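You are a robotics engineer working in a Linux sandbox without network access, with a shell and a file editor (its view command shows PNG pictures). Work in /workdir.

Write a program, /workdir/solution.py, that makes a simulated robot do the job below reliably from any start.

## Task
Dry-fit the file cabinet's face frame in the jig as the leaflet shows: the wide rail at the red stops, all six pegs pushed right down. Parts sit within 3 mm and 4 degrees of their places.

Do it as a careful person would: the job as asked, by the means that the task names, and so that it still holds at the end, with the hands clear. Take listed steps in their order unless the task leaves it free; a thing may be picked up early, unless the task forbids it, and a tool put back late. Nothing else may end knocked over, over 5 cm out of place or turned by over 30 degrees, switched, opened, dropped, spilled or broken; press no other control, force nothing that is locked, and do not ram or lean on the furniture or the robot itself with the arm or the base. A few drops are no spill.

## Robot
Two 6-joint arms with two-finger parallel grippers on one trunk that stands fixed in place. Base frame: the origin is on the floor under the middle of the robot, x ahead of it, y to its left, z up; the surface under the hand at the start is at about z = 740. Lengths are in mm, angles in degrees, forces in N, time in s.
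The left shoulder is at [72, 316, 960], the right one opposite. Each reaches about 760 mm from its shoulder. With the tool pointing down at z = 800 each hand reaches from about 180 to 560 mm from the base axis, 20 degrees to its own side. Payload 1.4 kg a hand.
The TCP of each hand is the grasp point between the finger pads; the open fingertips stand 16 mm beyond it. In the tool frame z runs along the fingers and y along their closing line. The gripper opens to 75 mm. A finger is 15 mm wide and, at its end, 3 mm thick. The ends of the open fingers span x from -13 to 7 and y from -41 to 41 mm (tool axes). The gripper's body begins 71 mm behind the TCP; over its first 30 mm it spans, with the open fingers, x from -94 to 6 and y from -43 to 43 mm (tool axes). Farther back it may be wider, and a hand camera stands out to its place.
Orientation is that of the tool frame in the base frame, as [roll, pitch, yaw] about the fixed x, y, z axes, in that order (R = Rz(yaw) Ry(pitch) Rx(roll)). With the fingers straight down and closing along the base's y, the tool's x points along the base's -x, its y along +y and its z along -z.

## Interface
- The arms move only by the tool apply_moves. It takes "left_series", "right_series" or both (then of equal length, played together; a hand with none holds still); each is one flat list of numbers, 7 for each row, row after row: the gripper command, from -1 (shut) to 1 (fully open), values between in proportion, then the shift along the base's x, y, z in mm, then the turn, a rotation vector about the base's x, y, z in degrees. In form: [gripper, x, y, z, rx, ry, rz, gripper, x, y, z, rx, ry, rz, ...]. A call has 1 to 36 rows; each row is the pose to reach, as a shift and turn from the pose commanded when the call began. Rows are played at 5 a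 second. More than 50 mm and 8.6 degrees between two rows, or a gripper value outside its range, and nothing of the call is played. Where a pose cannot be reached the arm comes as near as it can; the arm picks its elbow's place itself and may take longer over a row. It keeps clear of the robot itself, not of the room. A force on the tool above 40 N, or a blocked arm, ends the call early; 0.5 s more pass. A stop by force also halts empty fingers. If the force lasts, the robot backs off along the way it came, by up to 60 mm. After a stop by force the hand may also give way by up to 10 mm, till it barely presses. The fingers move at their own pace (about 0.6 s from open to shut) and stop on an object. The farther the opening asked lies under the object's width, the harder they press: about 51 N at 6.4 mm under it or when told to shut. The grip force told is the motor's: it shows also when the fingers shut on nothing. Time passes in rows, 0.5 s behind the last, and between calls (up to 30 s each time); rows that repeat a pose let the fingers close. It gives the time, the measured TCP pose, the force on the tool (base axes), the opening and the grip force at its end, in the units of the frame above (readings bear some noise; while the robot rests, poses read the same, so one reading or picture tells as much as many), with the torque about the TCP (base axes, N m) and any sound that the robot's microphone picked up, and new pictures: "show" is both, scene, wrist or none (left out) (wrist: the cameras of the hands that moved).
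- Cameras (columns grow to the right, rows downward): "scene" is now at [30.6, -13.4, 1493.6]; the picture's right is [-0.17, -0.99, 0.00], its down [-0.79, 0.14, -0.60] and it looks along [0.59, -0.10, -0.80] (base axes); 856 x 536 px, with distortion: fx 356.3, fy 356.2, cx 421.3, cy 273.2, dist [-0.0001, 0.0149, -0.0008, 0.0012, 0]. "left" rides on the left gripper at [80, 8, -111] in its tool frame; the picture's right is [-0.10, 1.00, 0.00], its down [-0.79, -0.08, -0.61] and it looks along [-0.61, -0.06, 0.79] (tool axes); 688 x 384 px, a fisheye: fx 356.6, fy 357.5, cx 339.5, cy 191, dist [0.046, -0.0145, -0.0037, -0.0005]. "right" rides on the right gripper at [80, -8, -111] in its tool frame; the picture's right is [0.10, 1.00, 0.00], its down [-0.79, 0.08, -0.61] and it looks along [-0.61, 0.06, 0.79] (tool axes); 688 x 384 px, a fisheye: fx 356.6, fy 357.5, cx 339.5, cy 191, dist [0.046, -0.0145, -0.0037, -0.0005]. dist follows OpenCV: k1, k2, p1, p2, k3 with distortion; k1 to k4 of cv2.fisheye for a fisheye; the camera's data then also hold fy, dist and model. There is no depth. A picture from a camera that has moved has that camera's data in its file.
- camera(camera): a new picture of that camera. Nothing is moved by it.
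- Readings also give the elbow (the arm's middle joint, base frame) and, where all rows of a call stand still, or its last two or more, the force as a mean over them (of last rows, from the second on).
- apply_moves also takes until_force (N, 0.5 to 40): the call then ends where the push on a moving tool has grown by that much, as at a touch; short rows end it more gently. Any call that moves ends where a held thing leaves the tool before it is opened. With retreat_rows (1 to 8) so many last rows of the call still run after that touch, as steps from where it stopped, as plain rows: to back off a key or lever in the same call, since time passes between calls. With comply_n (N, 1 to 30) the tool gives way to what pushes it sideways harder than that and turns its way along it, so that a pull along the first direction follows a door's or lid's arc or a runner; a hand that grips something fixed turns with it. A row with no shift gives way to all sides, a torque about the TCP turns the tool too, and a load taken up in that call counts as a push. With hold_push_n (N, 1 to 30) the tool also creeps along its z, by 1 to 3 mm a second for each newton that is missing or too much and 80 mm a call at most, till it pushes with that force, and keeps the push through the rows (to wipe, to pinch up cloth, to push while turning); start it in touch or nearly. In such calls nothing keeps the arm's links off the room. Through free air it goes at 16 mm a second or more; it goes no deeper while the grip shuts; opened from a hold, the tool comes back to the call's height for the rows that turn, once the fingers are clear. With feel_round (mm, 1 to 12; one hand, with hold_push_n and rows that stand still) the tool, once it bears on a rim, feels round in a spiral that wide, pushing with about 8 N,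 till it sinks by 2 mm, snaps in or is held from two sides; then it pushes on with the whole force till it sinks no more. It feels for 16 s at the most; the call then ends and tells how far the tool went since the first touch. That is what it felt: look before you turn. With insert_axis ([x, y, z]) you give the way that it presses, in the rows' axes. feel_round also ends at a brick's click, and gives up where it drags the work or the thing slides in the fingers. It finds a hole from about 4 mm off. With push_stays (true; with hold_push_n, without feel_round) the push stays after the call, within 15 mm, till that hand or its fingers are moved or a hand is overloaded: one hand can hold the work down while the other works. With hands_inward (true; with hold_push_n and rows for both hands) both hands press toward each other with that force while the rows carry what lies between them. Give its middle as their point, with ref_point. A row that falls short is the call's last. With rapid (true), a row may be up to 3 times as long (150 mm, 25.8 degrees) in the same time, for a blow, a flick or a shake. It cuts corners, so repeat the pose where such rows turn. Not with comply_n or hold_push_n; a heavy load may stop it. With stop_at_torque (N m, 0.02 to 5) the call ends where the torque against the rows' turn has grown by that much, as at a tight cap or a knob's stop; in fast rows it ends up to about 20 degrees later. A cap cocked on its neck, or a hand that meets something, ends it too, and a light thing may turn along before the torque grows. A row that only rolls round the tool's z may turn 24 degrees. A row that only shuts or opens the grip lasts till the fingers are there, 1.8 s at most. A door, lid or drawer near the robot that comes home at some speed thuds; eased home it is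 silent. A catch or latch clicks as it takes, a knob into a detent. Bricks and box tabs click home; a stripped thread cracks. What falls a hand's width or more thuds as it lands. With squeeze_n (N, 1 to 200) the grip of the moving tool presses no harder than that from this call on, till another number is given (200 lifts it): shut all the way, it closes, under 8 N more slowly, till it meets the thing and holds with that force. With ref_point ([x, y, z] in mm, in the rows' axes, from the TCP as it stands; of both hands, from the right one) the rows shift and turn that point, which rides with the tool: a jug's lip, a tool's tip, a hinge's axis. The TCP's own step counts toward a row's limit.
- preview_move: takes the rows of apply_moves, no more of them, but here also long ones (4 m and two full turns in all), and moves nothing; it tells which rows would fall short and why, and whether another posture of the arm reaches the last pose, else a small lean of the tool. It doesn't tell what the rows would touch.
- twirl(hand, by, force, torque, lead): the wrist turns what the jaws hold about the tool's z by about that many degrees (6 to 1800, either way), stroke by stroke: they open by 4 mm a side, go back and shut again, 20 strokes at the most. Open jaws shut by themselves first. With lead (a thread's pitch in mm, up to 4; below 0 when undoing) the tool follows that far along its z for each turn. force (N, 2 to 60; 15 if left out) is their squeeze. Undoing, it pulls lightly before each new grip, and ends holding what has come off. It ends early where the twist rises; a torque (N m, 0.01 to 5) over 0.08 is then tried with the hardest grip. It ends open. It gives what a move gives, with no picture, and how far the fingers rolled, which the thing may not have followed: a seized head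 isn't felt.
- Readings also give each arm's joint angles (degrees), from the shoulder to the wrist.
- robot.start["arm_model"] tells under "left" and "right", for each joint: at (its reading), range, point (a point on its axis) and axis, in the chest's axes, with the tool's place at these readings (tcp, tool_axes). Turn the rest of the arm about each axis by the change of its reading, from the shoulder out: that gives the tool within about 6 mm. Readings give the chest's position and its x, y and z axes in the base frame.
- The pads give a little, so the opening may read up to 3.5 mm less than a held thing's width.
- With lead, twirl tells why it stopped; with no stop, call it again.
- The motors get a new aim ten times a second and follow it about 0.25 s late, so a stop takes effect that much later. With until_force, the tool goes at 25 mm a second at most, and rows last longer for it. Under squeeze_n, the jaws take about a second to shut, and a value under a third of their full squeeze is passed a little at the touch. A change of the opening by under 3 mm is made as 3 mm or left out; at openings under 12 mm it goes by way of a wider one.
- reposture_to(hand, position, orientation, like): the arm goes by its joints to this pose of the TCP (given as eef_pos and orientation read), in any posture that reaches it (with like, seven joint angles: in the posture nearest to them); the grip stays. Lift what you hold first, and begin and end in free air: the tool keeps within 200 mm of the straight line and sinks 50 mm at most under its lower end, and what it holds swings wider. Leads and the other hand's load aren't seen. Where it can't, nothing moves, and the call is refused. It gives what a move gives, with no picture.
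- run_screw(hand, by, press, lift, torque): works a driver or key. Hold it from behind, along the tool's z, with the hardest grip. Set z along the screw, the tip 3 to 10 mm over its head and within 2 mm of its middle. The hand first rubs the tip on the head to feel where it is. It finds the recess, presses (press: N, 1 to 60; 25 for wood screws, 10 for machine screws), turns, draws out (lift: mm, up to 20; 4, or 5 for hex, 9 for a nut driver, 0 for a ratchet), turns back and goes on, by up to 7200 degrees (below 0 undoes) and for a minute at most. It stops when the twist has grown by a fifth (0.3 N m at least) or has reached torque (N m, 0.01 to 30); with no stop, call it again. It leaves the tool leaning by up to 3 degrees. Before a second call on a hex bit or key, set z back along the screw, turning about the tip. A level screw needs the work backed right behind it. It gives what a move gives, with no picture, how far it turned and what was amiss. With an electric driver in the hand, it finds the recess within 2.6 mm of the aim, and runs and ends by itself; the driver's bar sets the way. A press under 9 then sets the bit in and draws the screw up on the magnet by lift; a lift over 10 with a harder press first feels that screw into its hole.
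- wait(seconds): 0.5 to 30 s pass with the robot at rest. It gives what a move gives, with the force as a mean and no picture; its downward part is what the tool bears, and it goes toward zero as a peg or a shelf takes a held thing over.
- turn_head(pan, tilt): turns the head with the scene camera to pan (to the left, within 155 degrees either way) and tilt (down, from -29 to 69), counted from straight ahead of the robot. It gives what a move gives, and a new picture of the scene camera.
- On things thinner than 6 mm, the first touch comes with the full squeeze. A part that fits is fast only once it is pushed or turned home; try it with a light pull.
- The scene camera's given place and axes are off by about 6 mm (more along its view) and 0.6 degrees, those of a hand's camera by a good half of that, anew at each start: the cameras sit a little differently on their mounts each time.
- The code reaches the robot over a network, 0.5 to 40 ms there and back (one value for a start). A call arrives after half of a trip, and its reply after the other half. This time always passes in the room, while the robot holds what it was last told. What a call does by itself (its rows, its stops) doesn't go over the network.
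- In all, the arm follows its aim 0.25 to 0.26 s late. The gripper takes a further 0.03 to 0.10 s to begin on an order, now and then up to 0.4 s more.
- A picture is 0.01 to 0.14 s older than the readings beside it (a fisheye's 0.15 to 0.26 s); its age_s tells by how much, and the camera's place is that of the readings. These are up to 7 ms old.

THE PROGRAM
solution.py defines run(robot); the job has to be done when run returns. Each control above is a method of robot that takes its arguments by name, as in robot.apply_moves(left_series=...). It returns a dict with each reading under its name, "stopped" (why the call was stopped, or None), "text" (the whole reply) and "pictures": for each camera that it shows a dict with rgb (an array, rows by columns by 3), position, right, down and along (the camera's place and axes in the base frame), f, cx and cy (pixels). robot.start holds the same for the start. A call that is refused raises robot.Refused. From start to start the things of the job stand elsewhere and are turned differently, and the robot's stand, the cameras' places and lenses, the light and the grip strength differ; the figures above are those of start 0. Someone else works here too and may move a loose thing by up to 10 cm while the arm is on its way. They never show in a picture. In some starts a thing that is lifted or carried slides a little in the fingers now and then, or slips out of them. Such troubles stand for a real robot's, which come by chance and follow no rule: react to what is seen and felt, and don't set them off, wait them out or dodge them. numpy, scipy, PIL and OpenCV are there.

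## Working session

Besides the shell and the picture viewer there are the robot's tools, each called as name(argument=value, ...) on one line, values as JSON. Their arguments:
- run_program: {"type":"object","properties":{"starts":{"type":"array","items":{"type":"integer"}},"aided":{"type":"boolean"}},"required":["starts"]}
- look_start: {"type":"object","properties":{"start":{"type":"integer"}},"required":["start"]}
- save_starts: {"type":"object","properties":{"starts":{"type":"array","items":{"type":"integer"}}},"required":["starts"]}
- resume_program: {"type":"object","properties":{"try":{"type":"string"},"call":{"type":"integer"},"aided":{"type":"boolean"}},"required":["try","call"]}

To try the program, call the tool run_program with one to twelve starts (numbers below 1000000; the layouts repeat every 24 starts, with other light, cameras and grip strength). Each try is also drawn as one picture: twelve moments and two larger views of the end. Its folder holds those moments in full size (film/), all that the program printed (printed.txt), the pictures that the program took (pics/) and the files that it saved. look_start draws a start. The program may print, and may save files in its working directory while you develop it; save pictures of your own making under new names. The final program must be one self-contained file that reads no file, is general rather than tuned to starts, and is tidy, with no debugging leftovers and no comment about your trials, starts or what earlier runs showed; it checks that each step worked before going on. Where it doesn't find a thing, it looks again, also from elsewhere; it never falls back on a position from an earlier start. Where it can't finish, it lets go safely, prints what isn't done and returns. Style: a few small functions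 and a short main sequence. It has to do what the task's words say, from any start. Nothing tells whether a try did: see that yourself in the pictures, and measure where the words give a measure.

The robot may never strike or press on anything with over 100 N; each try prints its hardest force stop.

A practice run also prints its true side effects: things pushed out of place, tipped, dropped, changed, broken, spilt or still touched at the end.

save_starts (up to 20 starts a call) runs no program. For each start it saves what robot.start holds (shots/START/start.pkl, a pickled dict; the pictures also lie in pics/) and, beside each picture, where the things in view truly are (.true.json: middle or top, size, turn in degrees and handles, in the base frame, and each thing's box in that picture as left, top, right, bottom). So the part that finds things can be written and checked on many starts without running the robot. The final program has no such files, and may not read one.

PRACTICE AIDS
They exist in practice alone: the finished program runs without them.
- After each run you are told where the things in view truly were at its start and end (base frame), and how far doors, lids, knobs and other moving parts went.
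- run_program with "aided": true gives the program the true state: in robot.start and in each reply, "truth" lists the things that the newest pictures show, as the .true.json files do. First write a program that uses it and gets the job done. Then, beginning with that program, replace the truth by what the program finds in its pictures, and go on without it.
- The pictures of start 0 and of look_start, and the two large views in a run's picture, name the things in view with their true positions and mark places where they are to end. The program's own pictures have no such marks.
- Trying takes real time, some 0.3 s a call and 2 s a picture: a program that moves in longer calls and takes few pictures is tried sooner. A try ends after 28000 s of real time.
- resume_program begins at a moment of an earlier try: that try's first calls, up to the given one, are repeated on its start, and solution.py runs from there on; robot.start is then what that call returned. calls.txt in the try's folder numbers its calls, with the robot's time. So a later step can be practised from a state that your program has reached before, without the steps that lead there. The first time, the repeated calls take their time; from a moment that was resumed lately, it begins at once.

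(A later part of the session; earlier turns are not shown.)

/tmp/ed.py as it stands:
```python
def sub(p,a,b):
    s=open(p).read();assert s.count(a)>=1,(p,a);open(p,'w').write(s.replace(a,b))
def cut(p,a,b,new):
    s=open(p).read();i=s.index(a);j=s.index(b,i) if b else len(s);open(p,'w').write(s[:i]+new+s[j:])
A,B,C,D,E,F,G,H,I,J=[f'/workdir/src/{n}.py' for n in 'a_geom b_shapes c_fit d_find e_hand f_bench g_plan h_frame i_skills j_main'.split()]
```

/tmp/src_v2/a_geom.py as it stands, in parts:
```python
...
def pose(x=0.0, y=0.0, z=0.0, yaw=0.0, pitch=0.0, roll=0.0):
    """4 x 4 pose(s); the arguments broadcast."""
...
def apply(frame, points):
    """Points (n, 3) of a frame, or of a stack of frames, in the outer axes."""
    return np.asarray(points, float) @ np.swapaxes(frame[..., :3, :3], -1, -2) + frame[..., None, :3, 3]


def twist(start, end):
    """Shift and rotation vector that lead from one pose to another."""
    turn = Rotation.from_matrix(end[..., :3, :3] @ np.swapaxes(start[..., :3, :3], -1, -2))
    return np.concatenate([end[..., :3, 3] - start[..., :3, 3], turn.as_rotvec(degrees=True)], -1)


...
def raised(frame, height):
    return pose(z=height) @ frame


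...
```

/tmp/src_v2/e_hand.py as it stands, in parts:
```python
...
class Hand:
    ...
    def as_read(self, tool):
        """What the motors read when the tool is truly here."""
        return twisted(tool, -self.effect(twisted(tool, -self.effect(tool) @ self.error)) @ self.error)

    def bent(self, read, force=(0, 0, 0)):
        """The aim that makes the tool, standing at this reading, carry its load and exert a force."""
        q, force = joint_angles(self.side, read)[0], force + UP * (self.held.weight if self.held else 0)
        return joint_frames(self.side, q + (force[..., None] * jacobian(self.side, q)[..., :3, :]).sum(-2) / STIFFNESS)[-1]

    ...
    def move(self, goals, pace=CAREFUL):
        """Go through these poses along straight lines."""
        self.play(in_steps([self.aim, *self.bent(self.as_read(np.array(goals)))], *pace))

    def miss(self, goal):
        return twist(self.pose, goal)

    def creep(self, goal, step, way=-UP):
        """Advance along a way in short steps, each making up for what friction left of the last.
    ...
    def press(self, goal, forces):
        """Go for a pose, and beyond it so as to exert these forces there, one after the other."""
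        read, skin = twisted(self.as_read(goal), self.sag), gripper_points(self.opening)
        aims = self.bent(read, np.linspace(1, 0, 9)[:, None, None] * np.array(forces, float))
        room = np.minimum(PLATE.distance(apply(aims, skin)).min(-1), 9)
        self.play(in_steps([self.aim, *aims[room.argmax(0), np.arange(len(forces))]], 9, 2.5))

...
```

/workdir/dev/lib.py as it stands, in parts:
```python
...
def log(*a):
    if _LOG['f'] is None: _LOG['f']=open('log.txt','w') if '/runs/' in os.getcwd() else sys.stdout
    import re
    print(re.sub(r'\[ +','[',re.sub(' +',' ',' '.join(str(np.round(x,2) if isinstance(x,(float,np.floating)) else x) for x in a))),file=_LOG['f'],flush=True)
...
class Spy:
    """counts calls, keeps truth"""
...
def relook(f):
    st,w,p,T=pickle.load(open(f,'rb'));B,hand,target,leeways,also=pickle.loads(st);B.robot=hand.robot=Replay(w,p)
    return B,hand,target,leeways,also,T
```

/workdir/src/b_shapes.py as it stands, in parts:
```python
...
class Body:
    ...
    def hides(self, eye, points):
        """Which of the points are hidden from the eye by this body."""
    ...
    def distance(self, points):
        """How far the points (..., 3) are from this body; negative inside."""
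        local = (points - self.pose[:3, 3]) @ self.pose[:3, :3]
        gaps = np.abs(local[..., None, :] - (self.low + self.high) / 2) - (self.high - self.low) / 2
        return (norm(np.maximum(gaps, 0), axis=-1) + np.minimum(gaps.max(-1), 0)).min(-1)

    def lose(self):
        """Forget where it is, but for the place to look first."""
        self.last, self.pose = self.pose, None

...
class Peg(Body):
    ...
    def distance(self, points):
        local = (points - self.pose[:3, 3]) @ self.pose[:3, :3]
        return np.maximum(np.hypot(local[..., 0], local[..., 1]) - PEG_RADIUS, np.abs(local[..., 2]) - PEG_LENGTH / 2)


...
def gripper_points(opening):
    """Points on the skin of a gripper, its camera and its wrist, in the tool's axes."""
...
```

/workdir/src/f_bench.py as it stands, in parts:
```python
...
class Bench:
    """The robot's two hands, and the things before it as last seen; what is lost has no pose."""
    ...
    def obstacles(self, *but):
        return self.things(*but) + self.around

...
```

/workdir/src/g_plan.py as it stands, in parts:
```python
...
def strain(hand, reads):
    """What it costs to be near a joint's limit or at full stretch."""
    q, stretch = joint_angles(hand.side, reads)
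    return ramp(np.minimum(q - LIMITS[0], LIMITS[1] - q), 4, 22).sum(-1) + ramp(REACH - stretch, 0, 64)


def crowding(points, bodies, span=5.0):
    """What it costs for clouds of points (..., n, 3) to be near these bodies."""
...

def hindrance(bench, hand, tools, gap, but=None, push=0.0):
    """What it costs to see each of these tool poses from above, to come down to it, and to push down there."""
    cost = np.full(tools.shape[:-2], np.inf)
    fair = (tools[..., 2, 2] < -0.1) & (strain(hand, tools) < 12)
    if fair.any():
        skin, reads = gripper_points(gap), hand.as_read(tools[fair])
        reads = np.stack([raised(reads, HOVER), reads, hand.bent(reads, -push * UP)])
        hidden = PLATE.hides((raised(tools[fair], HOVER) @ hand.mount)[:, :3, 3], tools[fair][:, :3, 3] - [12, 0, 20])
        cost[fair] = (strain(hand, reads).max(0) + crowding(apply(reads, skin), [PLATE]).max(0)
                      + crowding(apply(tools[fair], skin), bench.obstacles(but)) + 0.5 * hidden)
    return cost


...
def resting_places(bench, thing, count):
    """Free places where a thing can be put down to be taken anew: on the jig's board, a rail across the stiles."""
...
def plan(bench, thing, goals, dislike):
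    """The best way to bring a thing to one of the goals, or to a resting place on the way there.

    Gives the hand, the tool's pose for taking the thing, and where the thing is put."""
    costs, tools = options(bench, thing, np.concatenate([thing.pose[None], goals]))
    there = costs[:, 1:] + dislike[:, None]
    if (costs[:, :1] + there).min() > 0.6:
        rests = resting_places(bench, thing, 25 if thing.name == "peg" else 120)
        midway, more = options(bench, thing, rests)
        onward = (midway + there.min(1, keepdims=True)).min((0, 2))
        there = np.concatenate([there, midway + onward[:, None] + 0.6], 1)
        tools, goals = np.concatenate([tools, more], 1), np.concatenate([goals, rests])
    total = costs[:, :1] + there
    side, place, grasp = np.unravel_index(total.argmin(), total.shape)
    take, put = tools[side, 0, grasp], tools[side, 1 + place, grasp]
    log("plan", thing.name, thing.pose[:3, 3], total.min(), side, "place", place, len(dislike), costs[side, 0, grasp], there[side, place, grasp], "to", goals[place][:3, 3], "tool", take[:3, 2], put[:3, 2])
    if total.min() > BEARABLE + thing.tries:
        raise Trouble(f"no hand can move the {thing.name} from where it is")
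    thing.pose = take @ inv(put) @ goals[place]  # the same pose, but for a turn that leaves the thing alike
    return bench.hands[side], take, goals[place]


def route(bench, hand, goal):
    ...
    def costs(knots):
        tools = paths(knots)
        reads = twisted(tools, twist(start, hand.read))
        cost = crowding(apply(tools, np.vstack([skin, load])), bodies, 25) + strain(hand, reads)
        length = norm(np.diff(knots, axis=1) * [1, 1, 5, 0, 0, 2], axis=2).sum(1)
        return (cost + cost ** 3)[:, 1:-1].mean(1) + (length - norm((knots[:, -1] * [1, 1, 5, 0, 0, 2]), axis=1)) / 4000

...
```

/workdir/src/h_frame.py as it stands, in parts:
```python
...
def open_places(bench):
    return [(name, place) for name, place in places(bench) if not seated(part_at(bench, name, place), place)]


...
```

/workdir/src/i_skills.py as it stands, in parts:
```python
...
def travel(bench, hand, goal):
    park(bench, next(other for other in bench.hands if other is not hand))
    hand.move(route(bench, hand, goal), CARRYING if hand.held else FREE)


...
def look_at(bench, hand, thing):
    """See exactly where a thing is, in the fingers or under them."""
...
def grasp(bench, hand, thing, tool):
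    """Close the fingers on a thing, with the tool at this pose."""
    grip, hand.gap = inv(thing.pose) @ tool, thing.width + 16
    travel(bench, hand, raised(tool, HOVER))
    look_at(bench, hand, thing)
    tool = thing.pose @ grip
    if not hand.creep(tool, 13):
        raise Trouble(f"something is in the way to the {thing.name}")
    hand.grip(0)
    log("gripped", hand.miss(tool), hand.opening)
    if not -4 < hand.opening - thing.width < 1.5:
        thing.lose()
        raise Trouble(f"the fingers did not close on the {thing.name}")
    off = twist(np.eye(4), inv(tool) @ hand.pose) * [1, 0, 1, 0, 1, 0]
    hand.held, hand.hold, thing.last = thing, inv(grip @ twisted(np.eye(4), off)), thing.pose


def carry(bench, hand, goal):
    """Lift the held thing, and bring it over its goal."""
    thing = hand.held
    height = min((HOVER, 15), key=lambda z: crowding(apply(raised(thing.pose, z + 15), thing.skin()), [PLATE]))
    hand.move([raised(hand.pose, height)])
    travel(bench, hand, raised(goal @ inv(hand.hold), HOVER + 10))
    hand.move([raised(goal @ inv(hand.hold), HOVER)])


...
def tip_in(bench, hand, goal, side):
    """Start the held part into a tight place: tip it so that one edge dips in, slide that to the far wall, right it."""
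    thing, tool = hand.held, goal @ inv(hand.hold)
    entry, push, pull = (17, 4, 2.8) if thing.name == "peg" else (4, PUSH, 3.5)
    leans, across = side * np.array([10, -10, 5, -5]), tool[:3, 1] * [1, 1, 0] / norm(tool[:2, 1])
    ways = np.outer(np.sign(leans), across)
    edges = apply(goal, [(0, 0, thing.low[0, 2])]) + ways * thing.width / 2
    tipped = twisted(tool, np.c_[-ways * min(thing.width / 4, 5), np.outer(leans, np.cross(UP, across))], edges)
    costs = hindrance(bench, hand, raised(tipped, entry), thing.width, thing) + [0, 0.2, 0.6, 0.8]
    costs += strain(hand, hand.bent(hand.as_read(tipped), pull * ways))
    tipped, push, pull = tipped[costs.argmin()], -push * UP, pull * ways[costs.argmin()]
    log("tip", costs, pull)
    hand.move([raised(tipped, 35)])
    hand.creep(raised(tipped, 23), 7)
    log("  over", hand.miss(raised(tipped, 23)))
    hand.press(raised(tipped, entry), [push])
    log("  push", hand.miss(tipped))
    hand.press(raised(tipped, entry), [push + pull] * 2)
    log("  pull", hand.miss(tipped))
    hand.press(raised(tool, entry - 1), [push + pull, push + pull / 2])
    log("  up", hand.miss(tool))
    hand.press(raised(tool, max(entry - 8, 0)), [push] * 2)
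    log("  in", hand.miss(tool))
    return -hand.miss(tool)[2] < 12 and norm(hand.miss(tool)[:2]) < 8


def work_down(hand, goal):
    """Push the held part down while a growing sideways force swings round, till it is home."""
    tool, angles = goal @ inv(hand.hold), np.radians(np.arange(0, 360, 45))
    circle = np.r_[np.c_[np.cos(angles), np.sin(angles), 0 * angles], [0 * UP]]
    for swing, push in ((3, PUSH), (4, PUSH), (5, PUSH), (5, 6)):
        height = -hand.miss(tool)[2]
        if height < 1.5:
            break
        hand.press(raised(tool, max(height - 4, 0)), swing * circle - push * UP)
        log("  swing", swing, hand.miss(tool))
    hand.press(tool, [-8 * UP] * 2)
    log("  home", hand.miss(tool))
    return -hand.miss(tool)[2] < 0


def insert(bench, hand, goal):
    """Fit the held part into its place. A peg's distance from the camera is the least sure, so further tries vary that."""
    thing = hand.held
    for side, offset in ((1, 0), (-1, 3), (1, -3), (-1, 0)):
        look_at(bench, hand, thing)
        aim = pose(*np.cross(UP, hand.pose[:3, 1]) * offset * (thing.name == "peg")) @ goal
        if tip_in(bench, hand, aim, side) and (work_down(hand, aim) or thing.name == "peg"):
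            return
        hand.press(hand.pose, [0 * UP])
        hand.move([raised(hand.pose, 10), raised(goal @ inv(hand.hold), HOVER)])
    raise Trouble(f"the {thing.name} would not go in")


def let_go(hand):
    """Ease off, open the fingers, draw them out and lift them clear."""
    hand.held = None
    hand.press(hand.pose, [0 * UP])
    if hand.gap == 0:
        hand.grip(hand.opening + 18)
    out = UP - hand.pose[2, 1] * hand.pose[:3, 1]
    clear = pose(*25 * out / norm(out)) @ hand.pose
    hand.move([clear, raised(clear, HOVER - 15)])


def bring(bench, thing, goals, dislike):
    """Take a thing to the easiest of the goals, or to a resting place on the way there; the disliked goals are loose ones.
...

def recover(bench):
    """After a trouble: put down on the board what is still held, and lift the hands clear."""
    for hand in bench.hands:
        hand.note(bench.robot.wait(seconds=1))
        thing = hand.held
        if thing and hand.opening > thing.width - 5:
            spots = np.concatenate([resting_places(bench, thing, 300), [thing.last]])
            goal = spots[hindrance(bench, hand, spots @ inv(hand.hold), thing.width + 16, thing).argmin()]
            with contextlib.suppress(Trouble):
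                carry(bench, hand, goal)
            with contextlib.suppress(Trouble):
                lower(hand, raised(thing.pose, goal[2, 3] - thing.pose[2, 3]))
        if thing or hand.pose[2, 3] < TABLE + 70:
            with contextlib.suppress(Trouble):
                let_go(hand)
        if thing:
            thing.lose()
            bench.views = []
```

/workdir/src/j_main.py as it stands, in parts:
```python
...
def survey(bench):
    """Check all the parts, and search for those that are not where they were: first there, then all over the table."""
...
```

```bash
cd /workdir; n=$(grep -n "TROUBLE no hand" runs/025_start23/log.txt|head -1|cut -d: -f1); sed -n "$((n+76)),$((n+150))p" runs/025_start23/log.txt | grep -v -E "^(time|left_|right_|chest|head)"| cut -c1-220; grep -E "^look left" runs/025_start23/log.txt | cut -c1-70 | tail -22;  n=$(grep -n "TROUBLE no hand" runs/025_start17/log.txt|head -1|cut -d: -f1); sed -n "$((n-2)),\$p" runs/025_start17/log.txt | /tmp/lq
```

```text
l 28 lag [53.23 -109.67 -177.19 -34.8 12.38 -0.82] F [1.2 1.6 -1.8] 28.6 [183. 428. 831.]
STOP time_s: 914.7
left hand out of reach, approached as far as the arm can: row 1 (row 1: the arm would meet the robot's body; short by 14.0 mm and 2.0 degrees)

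TROUBLE the left arm stopped: a pose is out of reach call 511
route [0.05]
l 28 lag [53.44 -109.88 -177.2 -34.83 12.29 -0.79] F [0. 0.7 -2.1] 28.6 [184. 428. 831.]
STOP time_s: 918.7
left hand out of reach, approached as far as the arm can: row 1 (row 1: the arm would meet the robot's body; short by 16.0 mm and 1.0 degrees)
ri
TROUBLE the left arm stopped: a pose is out of reach call 514
route [0.05]
l 27 lag [53.45 -109.98 -177.2 -34.83 12.29 -0.79] F [0.6 1.7 -1.5] 28.6 [184. 428. 831.]
STOP time_s: 922.7
left hand out of reach, approached as far as the arm can: row 1 (row 1: the arm would meet the robot's body; short by 32.0 mm and 3.0 degrees)
r
TROUBLE the left arm stopped: a pose is out of reach call 517
route [0.05]
l 27 lag [53.45 -109.98 -177.2 -34.83 12.29 -0.79] F [0.4 1.1 -1.2] 28.6 [184. 428. 831.]
STOP time_s: 926.7
left hand out of reach, approached as far as the arm can: row 1 (row 1: the arm would meet the robot's body; short by 33.0 mm and 3.0 degrees)
look left [3.63 5.52 -4.87 0.62 2.97 -1.43] jig 0.91/178 holder 0.84/2
look left [-1.86 -0.58 -1.32 -1.08 2.46 -1.59] jig 0.57/158 stile 0.97
look left [2.49 3.31 -0.76 -0.53 2.19 -1.28] jig 0.87/39 stile 0.95/44
look left [-0.7 -0.71 -0.63 -1.09 2.47 -1.59] jig 0.54/154 stile 0.91/
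look left [-0.95 -7.9 -2.07 -3.06 1.81 -1.95] jig 0.91/188 holder 0.63
look left [-2.25 0.49 -3.94 -1.05 3.4 -1.96] jig 0.92/161 holder 0.76/
look left [-2.4 4.66 -4.82 0.6 3.96 -1.17] jig 0.86/89 holder 0.74/42 
look left [4.57 -13.46 3.79 -4.63 -1.18 -0.58] holder 0.94/100 peg 0.8
look left [-0.97 0.15 1.79 -1.67 3.18 -1.02] jig 0.81/56 stile 1.00/18
look left [4.33 -10.26 6.15 -4.49 -0.97 -0.27] holder 0.97/105 peg 0.6
look left [-1.25 -0.97 -2.05 -0.57 3.64 -1.31] jig 0.89/147 stile 0.75
look left [5.69 -11.57 5.37 -4.55 -1.28 0.09] holder 0.85/103 peg 0.62
look left [4.75 8.61 -5.6 0.65 3.14 -1.37] jig 0.76/107 stile 0.90/11 
look left [3.45 5.88 -8.96 1.19 3.04 -1.24] jig 0.80/40 stile 0.87/59 
look left [5.43 -11.94 5.11 -4.61 -0.72 -0.12] jig 0.45/15 holder 0.85
look left [0.82 1.37 -9.37 -0.91 3.52 -1.14] jig 0.76/100 holder 0.41/
look left [0.15 -1.09 -10.12 -0.88 3.57 -1.42] jig 0.77/92 holder 0.28
look left [-0.96 -2.54 -2.07 -1.98 2.57 -2.04] jig 0.77/82 stile 0.82/
look left [1.29 -9.65 0.1 -3.96 1.18 -1.17] jig 0.87/70 holder 0.94/31
look left [2.67 4.56 -6.01 1.18 3.56 -1.34] jig 0.73/50 stile 0.80/31 
look left [5.45 7.43 -9.12 1.13 2.4 -1.88] jig 0.86/35 stile 0.91/57 n
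look left [12.89 -13.11 5.1 -4.17 -3.39 1.57] jig 0.00/6 holder 0.85/1

TODO 1 call 467
plan peg [148.94 485.74 746.05] 8.07 0 place 1 1 6.54 1.53 to [256.58 72.19 772.5 ] tool [0.53 -0.36 -0.77] [-0.15 -0.75 -0.64]
TROUBLE no hand can move the peg from where it is call 467 p51
survey
TODO 1 call 472
plan peg [148.94 485.74 746.05] 8.07 0 place 1 1 6.54 1.53 to [256.58 72.19 772.5 ] tool [0.53 -0.36 -0.77] [-0.15 -0.75 -0.64]
TROUBLE no hand can move the peg from where it is call 472 p52
survey
TODO 1 call 475
plan peg [148.94 485.74 746.05] 8.07 0 place 1 1 6.54 1.53 to [256.58 72.19 772.5 ] tool [0.53 -0.36 -0.77] [-0.15 -0.75 -0.64]
TROUBLE no hand can move the peg from where it is call 475 p53
survey
TODO 1 call 478
plan peg [148.94 485.74 746.05] 8.07 0 place 1 1 6.54 1.53 to [256.58 72.19 772.5 ] tool [0.53 -0.36 -0.77] [-0.15 -0.75 -0.64]
 target 0.53 [6.79 -3.21 0.65 -0. 0. -1.42]
look left holder 0.59/21 peg* 0.57/35 p54
gripped [-0.39 0.21 -2.46 0.67 0.57 -0.45] 0.0
TROUBLE the fingers did not close on the peg call 489 p55
look left holder 0.62/29 p56
survey
TODO 1 call 499
plan peg [160.04 478.03 759.95] 1.41 0 place 1 1 0.0 1.41 to [256.58 72.19 772.5 ] tool [0. 0. -1.] [-0. -0. -1.]
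 target 0.48 [2.71 0.55 0.07 0. 0. 0. ]
look left holder 0.88/103 peg* 0.49/28 p57
gripped [-0.57 0.42 -0.14 0.05 0.11 0.06] 10.5
 target 0.78 [0.16 0.76 0.92 1.33 -0.49 0.01]
look left jig 0.83/70 stile 0.97/31 stile 0.82/5 wide r 0.85/12 narrow p58
lowered [1.71 -0.41 1.16 -0.07 -0.58 0.12]
TRUTH [254.0, 64.0, 772.0] -137.0 0 [752.0, 792.0] est [256.58 72.19 772.5 ] 148.47 jig [382.07 -22.07]
TODO 1 call 523
plan peg [256.58 72.19 772.5 ] 0.81 1 place 0 1 0.0 0.8 to [563.26 -123.4 772.5 ] tool [-0.13 0.12 -0.98] [0. 0.17 -0.98]
 target 0.77 [-2.55 1.12 -0.09 0. 0. 0. ]
look right jig 0.88/111 stile 0.96/67 stile 0.98/12 wide r 0.94/56 narr p59
gripped [1.02 0.67 1.26 0.01 -0.17 0.05] 10.5
 target 0.74 [0.09 -0.99 0.02 -0.56 -0.06 -0.01]
look right jig 0.75/26 stile 0.94/16 narrow 0.95/43 narrow 0.87/58 peg  p60
tip [4.54 0.22 2.98 0.96] [-2.8 0.01 0. ]
 over [-0.13 -1.2 0.56 -0.27 0.28 -0.05]
 push [1.67 2.31 -16.38 1. -0.5 -0.09]
 pull [4.6 1.44 -15.93 0.77 -0.62 -0.7 ]
 up [0.46 2.73 -17.04 1.1 0.16 -0.52]
 in [-0.46 3.52 -16.36 0.91 0.35 -0.06]
 target 0.88 [-0.13 0.05 -0.04 0.19 0.05 0. ]
look right jig 0.66/23 stile 1.00/15 narrow 0.97/35 narrow 0.86/56 peg  p61
tip [0.02 4.76 0.77 3.21] [-2.8 0.01 0. ]
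 over [0.84 -0.45 0.33 -0.09 0.38 0.03]
 push [3.76 2.28 -10.29 1.16 -1.28 -0.07]
 pull [5.43 1.2 -9.58 1.08 -1.68 -0.44]
 up [2.25 2.04 -5.06 1.64 -0.5 -0.49]
 in [0.54 2.94 0.76 1.55 -0.5 -0.19]
 home [0.83 3.55 2.92 1.74 -0.49 -0.3 ]
TRUTH [563.0, -131.0, 772.0] 174.0 0 [752.0, 792.0] est [563.26 -123.4 772.5 ] -0.22 jig [382.07 -22.07]
look right jig 0.76/85 stile 0.85/74 narrow 0.92/26 narrow 0.82/36 peg  p62
examine peg 0.92 [0.09 -0.14 0.49 0.1 0.03 0. ] p63
survey
```

View /workdir/runs/025_start23/o058_0.jpg

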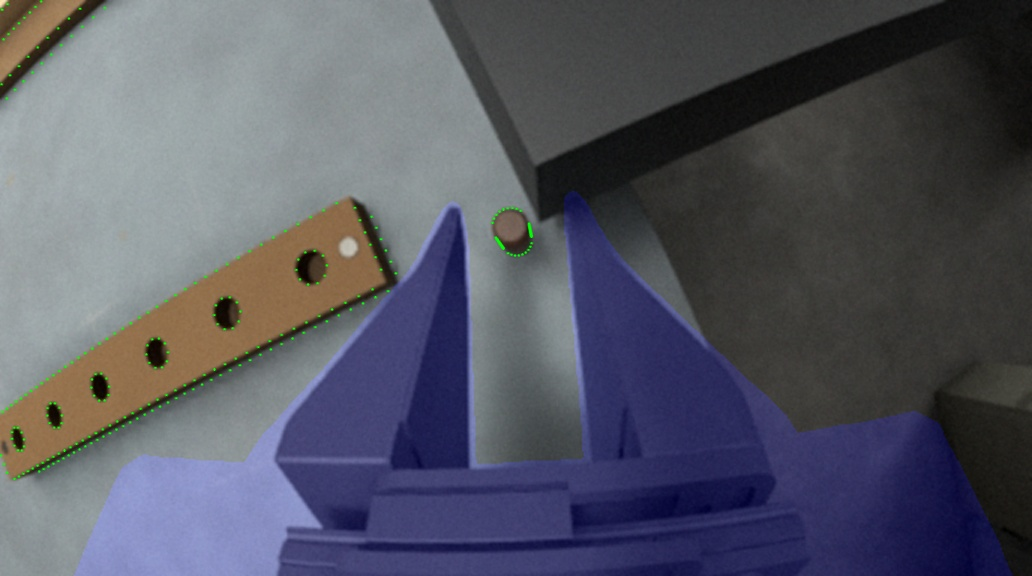

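```bash
cd /workdir; n=$(grep -n "TROUBLE" runs/025_start1/log.txt|head -1|cut -d: -f1); sed -n "$((n-135)),$((n+100))p" runs/025_start1/log.txt | /tmp/lq; echo; echo ======;  n=$(grep -n "TROUBLE" runs/025_start6/log.txt|head -1|cut -d: -f1); sed -n "$((n-25)),$((n+90))p" runs/025_start6/log.txt | /tmp/lq
```

```text
gripped [0.88 -0.63 3.29 -0.07 -0.05 0.08] 10.6
 target 0.97 [0.82 -0.05 0.3 0.03 0.07 -0. ]
look left jig 0.81/103 holder 0.77/74 stile 0.67/80 wide r 0.81/35 nar p34
tip [0. 0.2 0.6 0.8] [0. 2.8 -0. ]
 over [0.97 -0.1 0.52 -0.07 -0.32 -0.04]
 push [-1.78 -0.9 -15.66 -0.18 0.57 -0.03]
 pull [-1.68 -4.66 -15.32 -1.19 0.57 0.46]
 up [-0.7 -1.44 -12.78 0.09 0.42 0.11]
 in [-0.87 -0.07 -6.31 0.39 0.41 0.11]
 swing 3 [0.07 -0.89 0.08 0.19 0.21 0.11]
 home [-0.52 -0.49 0.98 0.09 0.3 0.21]
TRUTH [251.0, 278.0, 772.0] -22.0 0 [752.0, 792.0] est [251.12 280.06 772.5 ] -0.04 jig [431.73 72.35]
look left jig 0.79/100 holder 0.78/75 stile 0.69/82 wide r 0.70/35 nar p35
examine peg 0.96 [0.02 -0.17 -0.03 0.06 -0. 0. ]
TODO 4 call 294
plan peg [378.39 557.11 766.06] 0.43 0 place 3 4 0.0 0.43 to [251.37 -140.39 772.5 ] tool [0. 0. -1.] [0. 0. -1.]
 target 0.73 [1.54 0.55 0.06 0. 0. 0. ]
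look left jig 0.69/39 holder 0.98/63 stile 0.92/16 wide r 0.98/31 peg  p36
gripped [1.44 0.18 1.94 0.05 0. -0.04] 10.6
 target 1.0 [0.5 0.36 -0.07 -0.27 0.33 -0. ]
look left jig 0.81/143 holder 0.46/12 stile 0.71/117 wide r 0.66/12 na p37
tip [0.11 5.13 0.7 2.21] [-1.8 2.15 -0. ]
 over [-0.11 0.16 -0.85 0.54 0.51 -0.08]
 push [1.97 -4.09 -14.85 -1.29 -0.13 0.19]
 pull [3.55 -5.13 -14.62 -1.91 -0.64 0.47]
 up [0.7 -2.16 -15.8 -1.33 0.38 0.28]
 in [-0.2 -1.76 -15.22 -1.25 0.44 0.18]
 target 0.81 [0.34 0.32 -0.36 0.55 -0.58 -0. ]
look left jig 0.83/137 holder 0.55/12 stile 0.71/115 wide r 0.58/11 na p38
tip [4.95 0.32 2.04 0.91] [-1.8 2.15 -0. ]
 over [0.42 -1.01 0.19 0.34 0.14 0.11]
 push [1.49 -4.48 -14.32 -1.45 -0.07 -0.22]
 pull [3.18 -5.95 -14.63 -1.69 -0.27 0.08]
 up [1.87 -4.97 -15. -1.79 0.31 -0.07]
 in [0.58 -3.89 -15.15 -1.14 0.47 -0.35]
 target 0.89 [-0.12 -0.3 0.18 -0.57 0.54 0. ]
look left jig 0.83/135 holder 0.59/11 stile 0.76/113 wide r 0.55/11 na p39
tip [0.1 5.22 0.69 2.23] [-1.8 2.15 0. ]
 over [0.58 -0.9 2.4 -0.28 -0.06 0.01]
 push [0.89 -3.99 -14.86 -1.13 0. 0.08]
 pull [3.25 -4.87 -14.63 -1.51 -0.18 0.37]
 up [1.07 -3.24 -15.38 -1.35 0.88 0.29]
 in [0.35 -2.36 -15.01 -0.88 0.62 0.2 ]
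 target 0.89 [0.06 0.24 -0.12 0.21 -0.11 0. ]
look left jig 0.82/138 holder 0.53/12 stile 0.71/114 wide r 0.57/11 na p40
tip [5. 0.31 2.05 0.9 ] [-1.8 2.15 -0. ]
 over [0.42 0.24 -0.79 -0.03 0.06 0.06]
 push [0.92 -3.9 -14.37 -1.17 0.01 0.13]
 pull [3.2 -5.58 -13.97 -1.43 -0.47 0.63]
 up [-0.13 -3.45 -15.35 -1.21 0.36 0.29]
 in [-0.43 -2.48 -14.48 -0.78 0.47 0.3 ]
TROUBLE the peg would not go in call 355
lowered [2.39 -2.34 3.16 -0.44 -0.67 -0.02] p41
look left jig 0.86/93 stile 0.86/75 stile 0.82/33 wide r 0.96/40 narro p42
survey
TODO 4 call 374
plan peg [455.39 139.31 772.53] 0.45 0 place 3 4 0.0 0.45 to [250.92 -141.16 772.5 ] tool [0. 0. -1.] [0. 0. -1.]
 target 0.82 [0.28 0.01 -1.32 0. 0. 0. ]
look left jig 0.89/69 holder 0.76/18 stile 0.89/30 stile 0.96/40 wide  p43
gripped [0.8 -0.67 0.48 0.09 -0.28 -0.24] 10.6
 target 0.9 [1.43 1.18 0.25 0.68 -0.82 0. ]
look left jig 0.84/142 holder 0.48/11 stile 0.71/117 wide r 0.62/11 na p44
tip [0.08 4.88 0.67 2.05] [-1.8 2.14 0. ]
 over [0.95 -0.7 0.64 0.07 -0.01 0.06]
 push [0.13 -2.39 -10.6 -1.12 0.16 -0.23]
 pull [2.49 -4.39 -8.38 -1.73 -0.21 0.28]
 up [0.2 -2.74 -6.39 -1.69 0.37 0.07]
 in [-0.85 -2.43 1.05 -1.32 0.55 -0.13]
 home [-1.16 -2.26 2.35 -1.31 0.69 -0.03]
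TRUTH [251.0, -143.0, 772.0] -55.0 0 [752.0, 792.0] est [250.92 -141.16 772.5 ] 0.02 jig [431.73 72.35]
look left jig 0.78/142 holder 0.62/11 stile 0.67/116 wide r 0.59/11 na p45
examine peg 1.0 [-0.17 -0.01 -0.36 0.05 -0.06 0. ]
TODO 3 call 404
plan peg [463.24 557.36 766.07] 1.34 0 place 0 3 0.04 1.29 to [612.04 279.77 772.5 ] tool [0.38 -0.32 -0.87] [0.25 0.43 -0.87]
 target 0.74 [0.2 -0.77 -0.01 0. 0. 0. ]
look left jig 0.55/14 holder 0.85/52 wide r 0.95/6 peg 0.65/13 peg* 0. p46
gripped [-0.71 -0.18 2.05 -0.06 -0.01 -0.14] 10.6
======

 target 0.96 [-1.61 -1.39 0.94 -4.43 5.31 -0.01]
look left jig 0.78/117 stile 0.64/95 wide r 0.61/10 narrow 0.78/24 nar p42
tip [5.87 4.48 1.49 2.71] [-1.8 2.14 -0. ]
 over [-0.88 0.56 -0.07 0.24 0.21 -0.16]
 push [0.83 -1.25 -18.01 -0.67 0.05 0.01]
 pull [1.12 -1.24 -18.72 -0.4 -0.11 0.19]
 up [-0.18 0.78 -19.24 -0.08 0.59 0.12]
 in [-0.51 1.36 -18.45 0.2 0.3 0.01]
 target 0.41 [0.65 0.35 -0.15 0.8 -1.06 -0.01]
look left jig 0.55/79 stile 0.64/106 wide r 0.76/10 narrow 0.68/24 nar p43
TROUBLE the peg is not where it was call 367
lowered [-0.22 -1.56 0.51 -0.32 -0.15 -0.04] p44
look left jig 0.88/99 stile 1.00/28 stile 0.87/75 wide r 0.97/36 narro p45
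survey
TODO 3 call 387
plan peg [410.81 84.49 772.43] 0.94 1 place 2 3 0.19 0.74 to [201.78 -201.56 772.5 ] tool [-0.17 0.47 -0.87] [-0.25 -0.43 -0.87]
 target 1.0 [0.03 0.13 0.01 0. 0. 0. ]
look right jig 0.97/107 stile 0.98/46 stile 0.92/56 wide r 0.79/31 narr p46
gripped [-0.7 -1.58 2.32 -0.16 -0.13 0.05] 10.8
 target 0.9 [-0.25 -0.58 -0.04 1.06 -0.65 0.01]
look right jig 0.76/94 stile 0.81/7 stile 0.81/30 narrow 0.92/38 peg* 1 p47
tip [0. 0.26 0.61 0.83] [-2.42 1.4 0. ]
 over [0.14 0.14 0.17 0.14 -0.05 0.07]
 push [-0.86 -1.6 -18.56 -0.62 0.43 0.16]
 pull [1.51 -1.97 -18.56 -0.38 0.06 0.37]
 up [0.59 -0.97 -19.9 0.32 0.7 -0.37]
 in [-0.93 -0.74 -19. 0.36 0.78 -0.33]
 target 1.0 [0.13 0.09 -0.14 0.39 -0.24 0.01]
look right jig 0.74/85 stile 0.81/4 stile 0.90/28 narrow 0.81/33 peg* 1 p48
tip [0.06 0.22 0.63 0.81] [2.42 -1.4 -0. ]
 over [-0.15 0.33 0.12 0.12 -0.01 -0.1 ]
 push [-2.64 -2.55 -12.28 -1.04 0.58 0.06]
 pull [-3.5 -2.03 -11.67 -0.85 0.78 -0.29]
 up [-1.28 -2.5 -5.95 -1.43 -0.12 0.39]
 in [-0.62 -2.7 -1.51 -1.68 0.27 0.42]
```

```bash
cd /workdir; cat > /tmp/tips.py <<'E'
import sys,re,glob,numpy as np,collections
H=[];N=collections.Counter()
for f in sys.argv[1:]:
    what=None;n=0
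    for l in open(f+'/log.txt'):
        if l.startswith('plan'):
            if n: N[what,n]+=1
            what=l.split()[1];n=0
        if l.startswith('tip '): n+=1
        if l.startswith(' in [') and what=='peg': H.append(float(l[5:].split()[2]))
    if n: N[what,n]+=1
print(sorted(N.items()));print(np.histogram(H,np.arange(-23,6,2)))
E
python /tmp/tips.py runs/019* runs/020* runs/021* runs/025*; cat runs/019*/log.txt runs/02[015]*/log.txt | grep -E "^( in \[| swing| home|plan)" | awk '/^plan/{w=$2;next} w=="peg"{ if($1=="in") printf "\nin %s",$4; else if($1=="swing") printf " s%s",$5; else printf " h%s",$4}' | awk '$2<-5' | sort -k2 -n | awk 'NF>2'
```

```text
[(('narrow', 1), 35), (('narrow', 2), 2), (('narrow', 4), 1), (('peg', 1), 92), (('peg', 2), 13), (('peg', 3), 8), (('peg', 4), 2), (('stile', 1), 11), (('stile', 2), 1), (('wide', 1), 16), (('wide', 2), 3)]
(array([ 0,  5, 20, 18,  1,  1,  0, 12, 22, 14, 15, 26, 16,  0]), array([-23, -21, -19, -17, -15, -13, -11,  -9,  -7,  -5,  -3,  -1,   1,
         3,   5]))
in -11.86 s-5.96 s-0.66 h0.85
in -8.29 s-1.7 s0.97 h1.38
in -7.88 s-1.98 s0.22 h1.02
in -7.66 s-5.12 s-1.3 h1.53
in -7.6 s0.65 h3.56
in -7.54 s-2.35 s-0.68 h0.02
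in -7.46 s0.81 h3.47
in -7.24 s-0.72 h2.41
in -7.12 s-1.31 h1.09
in -7.1 s-0.43 h1.52
in -7.1 s0.09 h0.7
in -7.06 s-0.78 h1.98
in -7.05 s0.53 h3.62
in -6.96 s1.31 h3.69
in -6.92 s-0.15 h0.65
in -6.91 s-0.1 h1.16
in -6.63 s0.47 h1.51
in -6.6 s-0.6 h1.91
in -6.59 s1.59 h1.95
in -6.57 s-0.9 h0.19
in -6.52 s0.19 h1.46
in -6.45 s1.02 h1.6
in -6.41 s0.54 h1.98
in -6.37 s0.36 h2.92
in -6.35 s0.91 h2.52
in -6.31 s0.08 h0.98
in -6.28 s0.78 h1.98
in -6.23 s-0.15 h0.66
in -6.2 s0.27 h1.07
in -5.98 s0.95 h2.02
in -5.97 s1.22 h1.81
in -5.91 s0.45 h1.45
in -5.65 s1. h1.81
in -5.26 s0.72 h1.71
in -5.25 s0.36 h2.53
```

```bash
cd /workdir; rm -rf /tmp/src_v3; cp -r src /tmp/src_v3; python - <<'E'
exec(open('/tmp/ed.py').read())
sub(G,'''def hindrance(bench, hand, tools, gap, but=None, push=0.0):
''','''def over(tools, height=HOVER):
    """Tool pose(s) raised: straight up, but close beside the plate back along the fingers."""
    beside = PLATE.distance(raised(tools, HOVER)[..., :3, 3]) < 27
    way = np.where((beside & (tools[..., 2, 2] < -0.5))[..., None], -tools[..., :3, 2], UP)
    return pose(*np.moveaxis(way * height / way[..., 2:], -1, 0)) @ tools


def hindrance(bench, hand, tools, gap, but=None, push=0.0):
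''')
sub(G,'''        skin, reads = gripper_points(gap), hand.as_read(tools[fair])
        reads = np.stack([raised(reads, HOVER), reads, hand.bent(reads, -push * UP)])
        hidden = PLATE.hides((raised(tools[fair], HOVER) @ hand.mount)[:, :3, 3], tools[fair][:, :3, 3] - [12, 0, 20])
        cost[fair] = (strain(hand, reads).max(0) + crowding(apply(reads, skin), [PLATE]).max(0)
                      + crowding(apply(tools[fair], skin), bench.obstacles(but)) + 0.5 * hidden)
''','''        skin, tools = gripper_points(gap), tools[fair]
        above, reads = over(tools), hand.as_read(tools)
        reads = np.stack([above @ inv(tools) @ reads, reads, hand.bent(reads, -push * UP)])
        hidden = PLATE.hides((above @ hand.mount)[:, :3, 3], tools[:, :3, 3] - [12, 0, 20])
        cost[fair] = (strain(hand, reads).max(0) + crowding(apply(reads, skin), [PLATE]).max(0)
                      + crowding(apply(tools, skin), bench.obstacles(but)) + 0.5 * hidden)
''')
sub(G,'''        cost = crowding(apply(tools, np.vstack([skin, load])), bodies, 25) + strain(hand, reads)
''','''        cost = crowding(apply(tools, np.vstack([skin, load])), bodies, 25) + crowding(apply(reads, skin), [PLATE]) + strain(hand, reads)
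''')
sub(G,'''    if total.min() > BEARABLE + thing.tries:
''','''    if total.min() > BEARABLE + thing.tries:
        thing.lose()
''')
sub(I,'''    travel(bench, hand, raised(tool, HOVER))
    look_at(bench, hand, thing)
    tool = thing.pose @ grip
    if not hand.creep(tool, 13):
''','''    travel(bench, hand, over(tool))
    look_at(bench, hand, thing)
    tool = thing.pose @ grip
    way = twist(over(tool), tool)[:3]
    if not hand.creep(tool, 13, way / norm(way)):
''')
sub(I,'''    hand.move([raised(hand.pose, height)])
''','''    hand.move([over(hand.pose, height)])
''')
sub(I,'''    return -hand.miss(tool)[2] < 12 and norm(hand.miss(tool)[:2]) < 8
''','''    return -hand.miss(tool)[2] < (17.5 if thing.name == "peg" else 12) and norm(hand.miss(tool)[:2]) < 8
''')
cut(I,'def work_down','def insert','''def work_down(hand, goal):
    """Push the held part down while a growing sideways force swings round; gives how high it still stands."""
    tool, angles = goal @ inv(hand.hold), np.radians(np.arange(0, 360, 45))
    circle = np.r_[np.c_[np.cos(angles), np.sin(angles), 0 * angles], [0 * UP]]
    for swing, push in ((3, PUSH), (4, PUSH), (5, PUSH), (5, 6)):
        height = -hand.miss(tool)[2]
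        if height < 1.5:
            break
        if height > 12 and swing > 4:
            return height
        hand.press(raised(tool, max(height - 4, 0)), swing * circle - push * UP)
        log("  swing", swing, hand.miss(tool))
    hand.press(tool, [-8 * UP] * 2)
    log("  home", hand.miss(tool))
    return -hand.miss(tool)[2]


''')
sub(I,'''and (work_down(hand, aim) or thing.name == "peg"):''','''and work_down(hand, aim) < (12 if thing.name == "peg" else 0):''')
sub(I,'''def recover(bench):
''','''def back_off(hand):
    """Draw a hand away from the plate if it is so near that the robot may refuse to move it."""
    skin, shifts = apply(hand.read, gripper_points(hand.opening)), 25 * pose(yaw=np.arange(0, 360, 15))[:, :3, 0]
    if PLATE.distance(skin).min() < 15:
        hand.move([pose(*shifts[PLATE.distance(skin + shifts[:, None]).min(1).argmax()]) @ hand.pose])


def recover(bench):
''')
sub(I,'''                let_go(hand)
        if thing:
''','''                let_go(hand)
        with contextlib.suppress(Trouble):
            back_off(hand)
        if thing:
''')
E
cat > /tmp/t9.py <<'E'
import sys; sys.path.insert(0,'/workdir/dev')
import lib; from lib import *
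lib.show=lambda *a:None
for f in sys.argv[1:]:
    B,hand,target,*_=relook(f)
    holes=np.array([p for n,p in open_places(B)])
    print(f,target.pose[:3,3],twist(hand.read,hand.pose))
    h,take,goal=plan(B,target,holes,np.zeros(len(holes)))
    for t in (take,over(take)): print(t[:3,3],t[:3,0],PLATE.distance(apply(h.as_read(t),gripper_points(28))).min(),PLATE.distance(apply(t,gripper_points(28))).min())
E
python /tmp/t9.py runs/025_start23/look058.pkl runs/025_start17/look057.pkl
```

```text
runs/025_start23/look058.pkl [169.25 422.71 759.9 ] [ 13.36 -13.48   4.83  -4.28  -3.25   1.68]
plan peg [169.25 422.71 759.9 ] 1.6 0 place 1 1 0.33 1.27 to [255.89 7.12 772.5 ] tool [-0.49 -0.09 -0.87] [-0.47 -0.16 -0.87]
[172.33 423.26 779.33] [-0.85 -0.15  0.5 ] 9.200496963607524 9.602896480238867
[195.07 427.3  819.33] [-0.85 -0.15  0.5 ] 16.73925195747063 18.32283940167193
runs/025_start17/look057.pkl [160.04 478.03 759.95] [ 4.14 14.48 -0.21  0.68 -1.82  4.64]
plan peg [160.04 478.03 759.95] 1.41 0 place 1 1 0.0 1.41 to [256.58 72.19 772.5 ] tool [0. 0. -1.] [-0. -0. -1.]
[159.54 477.17 779.95] [-0.5  -0.87 -0.  ] 15.439584679769345 25.95123942815451
[159.54 477.17 819.95] [-0.5  -0.87 -0.  ] 15.4728492749721 31.589363396353914
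```

```bash
cd /workdir; cat > solution.py <<'E'
import sys; sys.path.insert(0,'/workdir/dev')
from lib import *
def run(robot):
    robot=Spy(robot);B=Bench(robot)
    for k in range(4):
        try:
            survey(B)
            peg=min((p for p in B.pegs if p.pose is not None),key=lambda p:p.pose[0,3]);peg.tries+=1
            bring(B,peg,resting_places(B,peg,20),np.ones(20)*.01)
            print('moved',peg.pose[:3,3]);break
        except Trouble as t:
            log('TROUBLE',t,'call',robot.n);print(t);recover(B)
E
```

```text
(no output)
```

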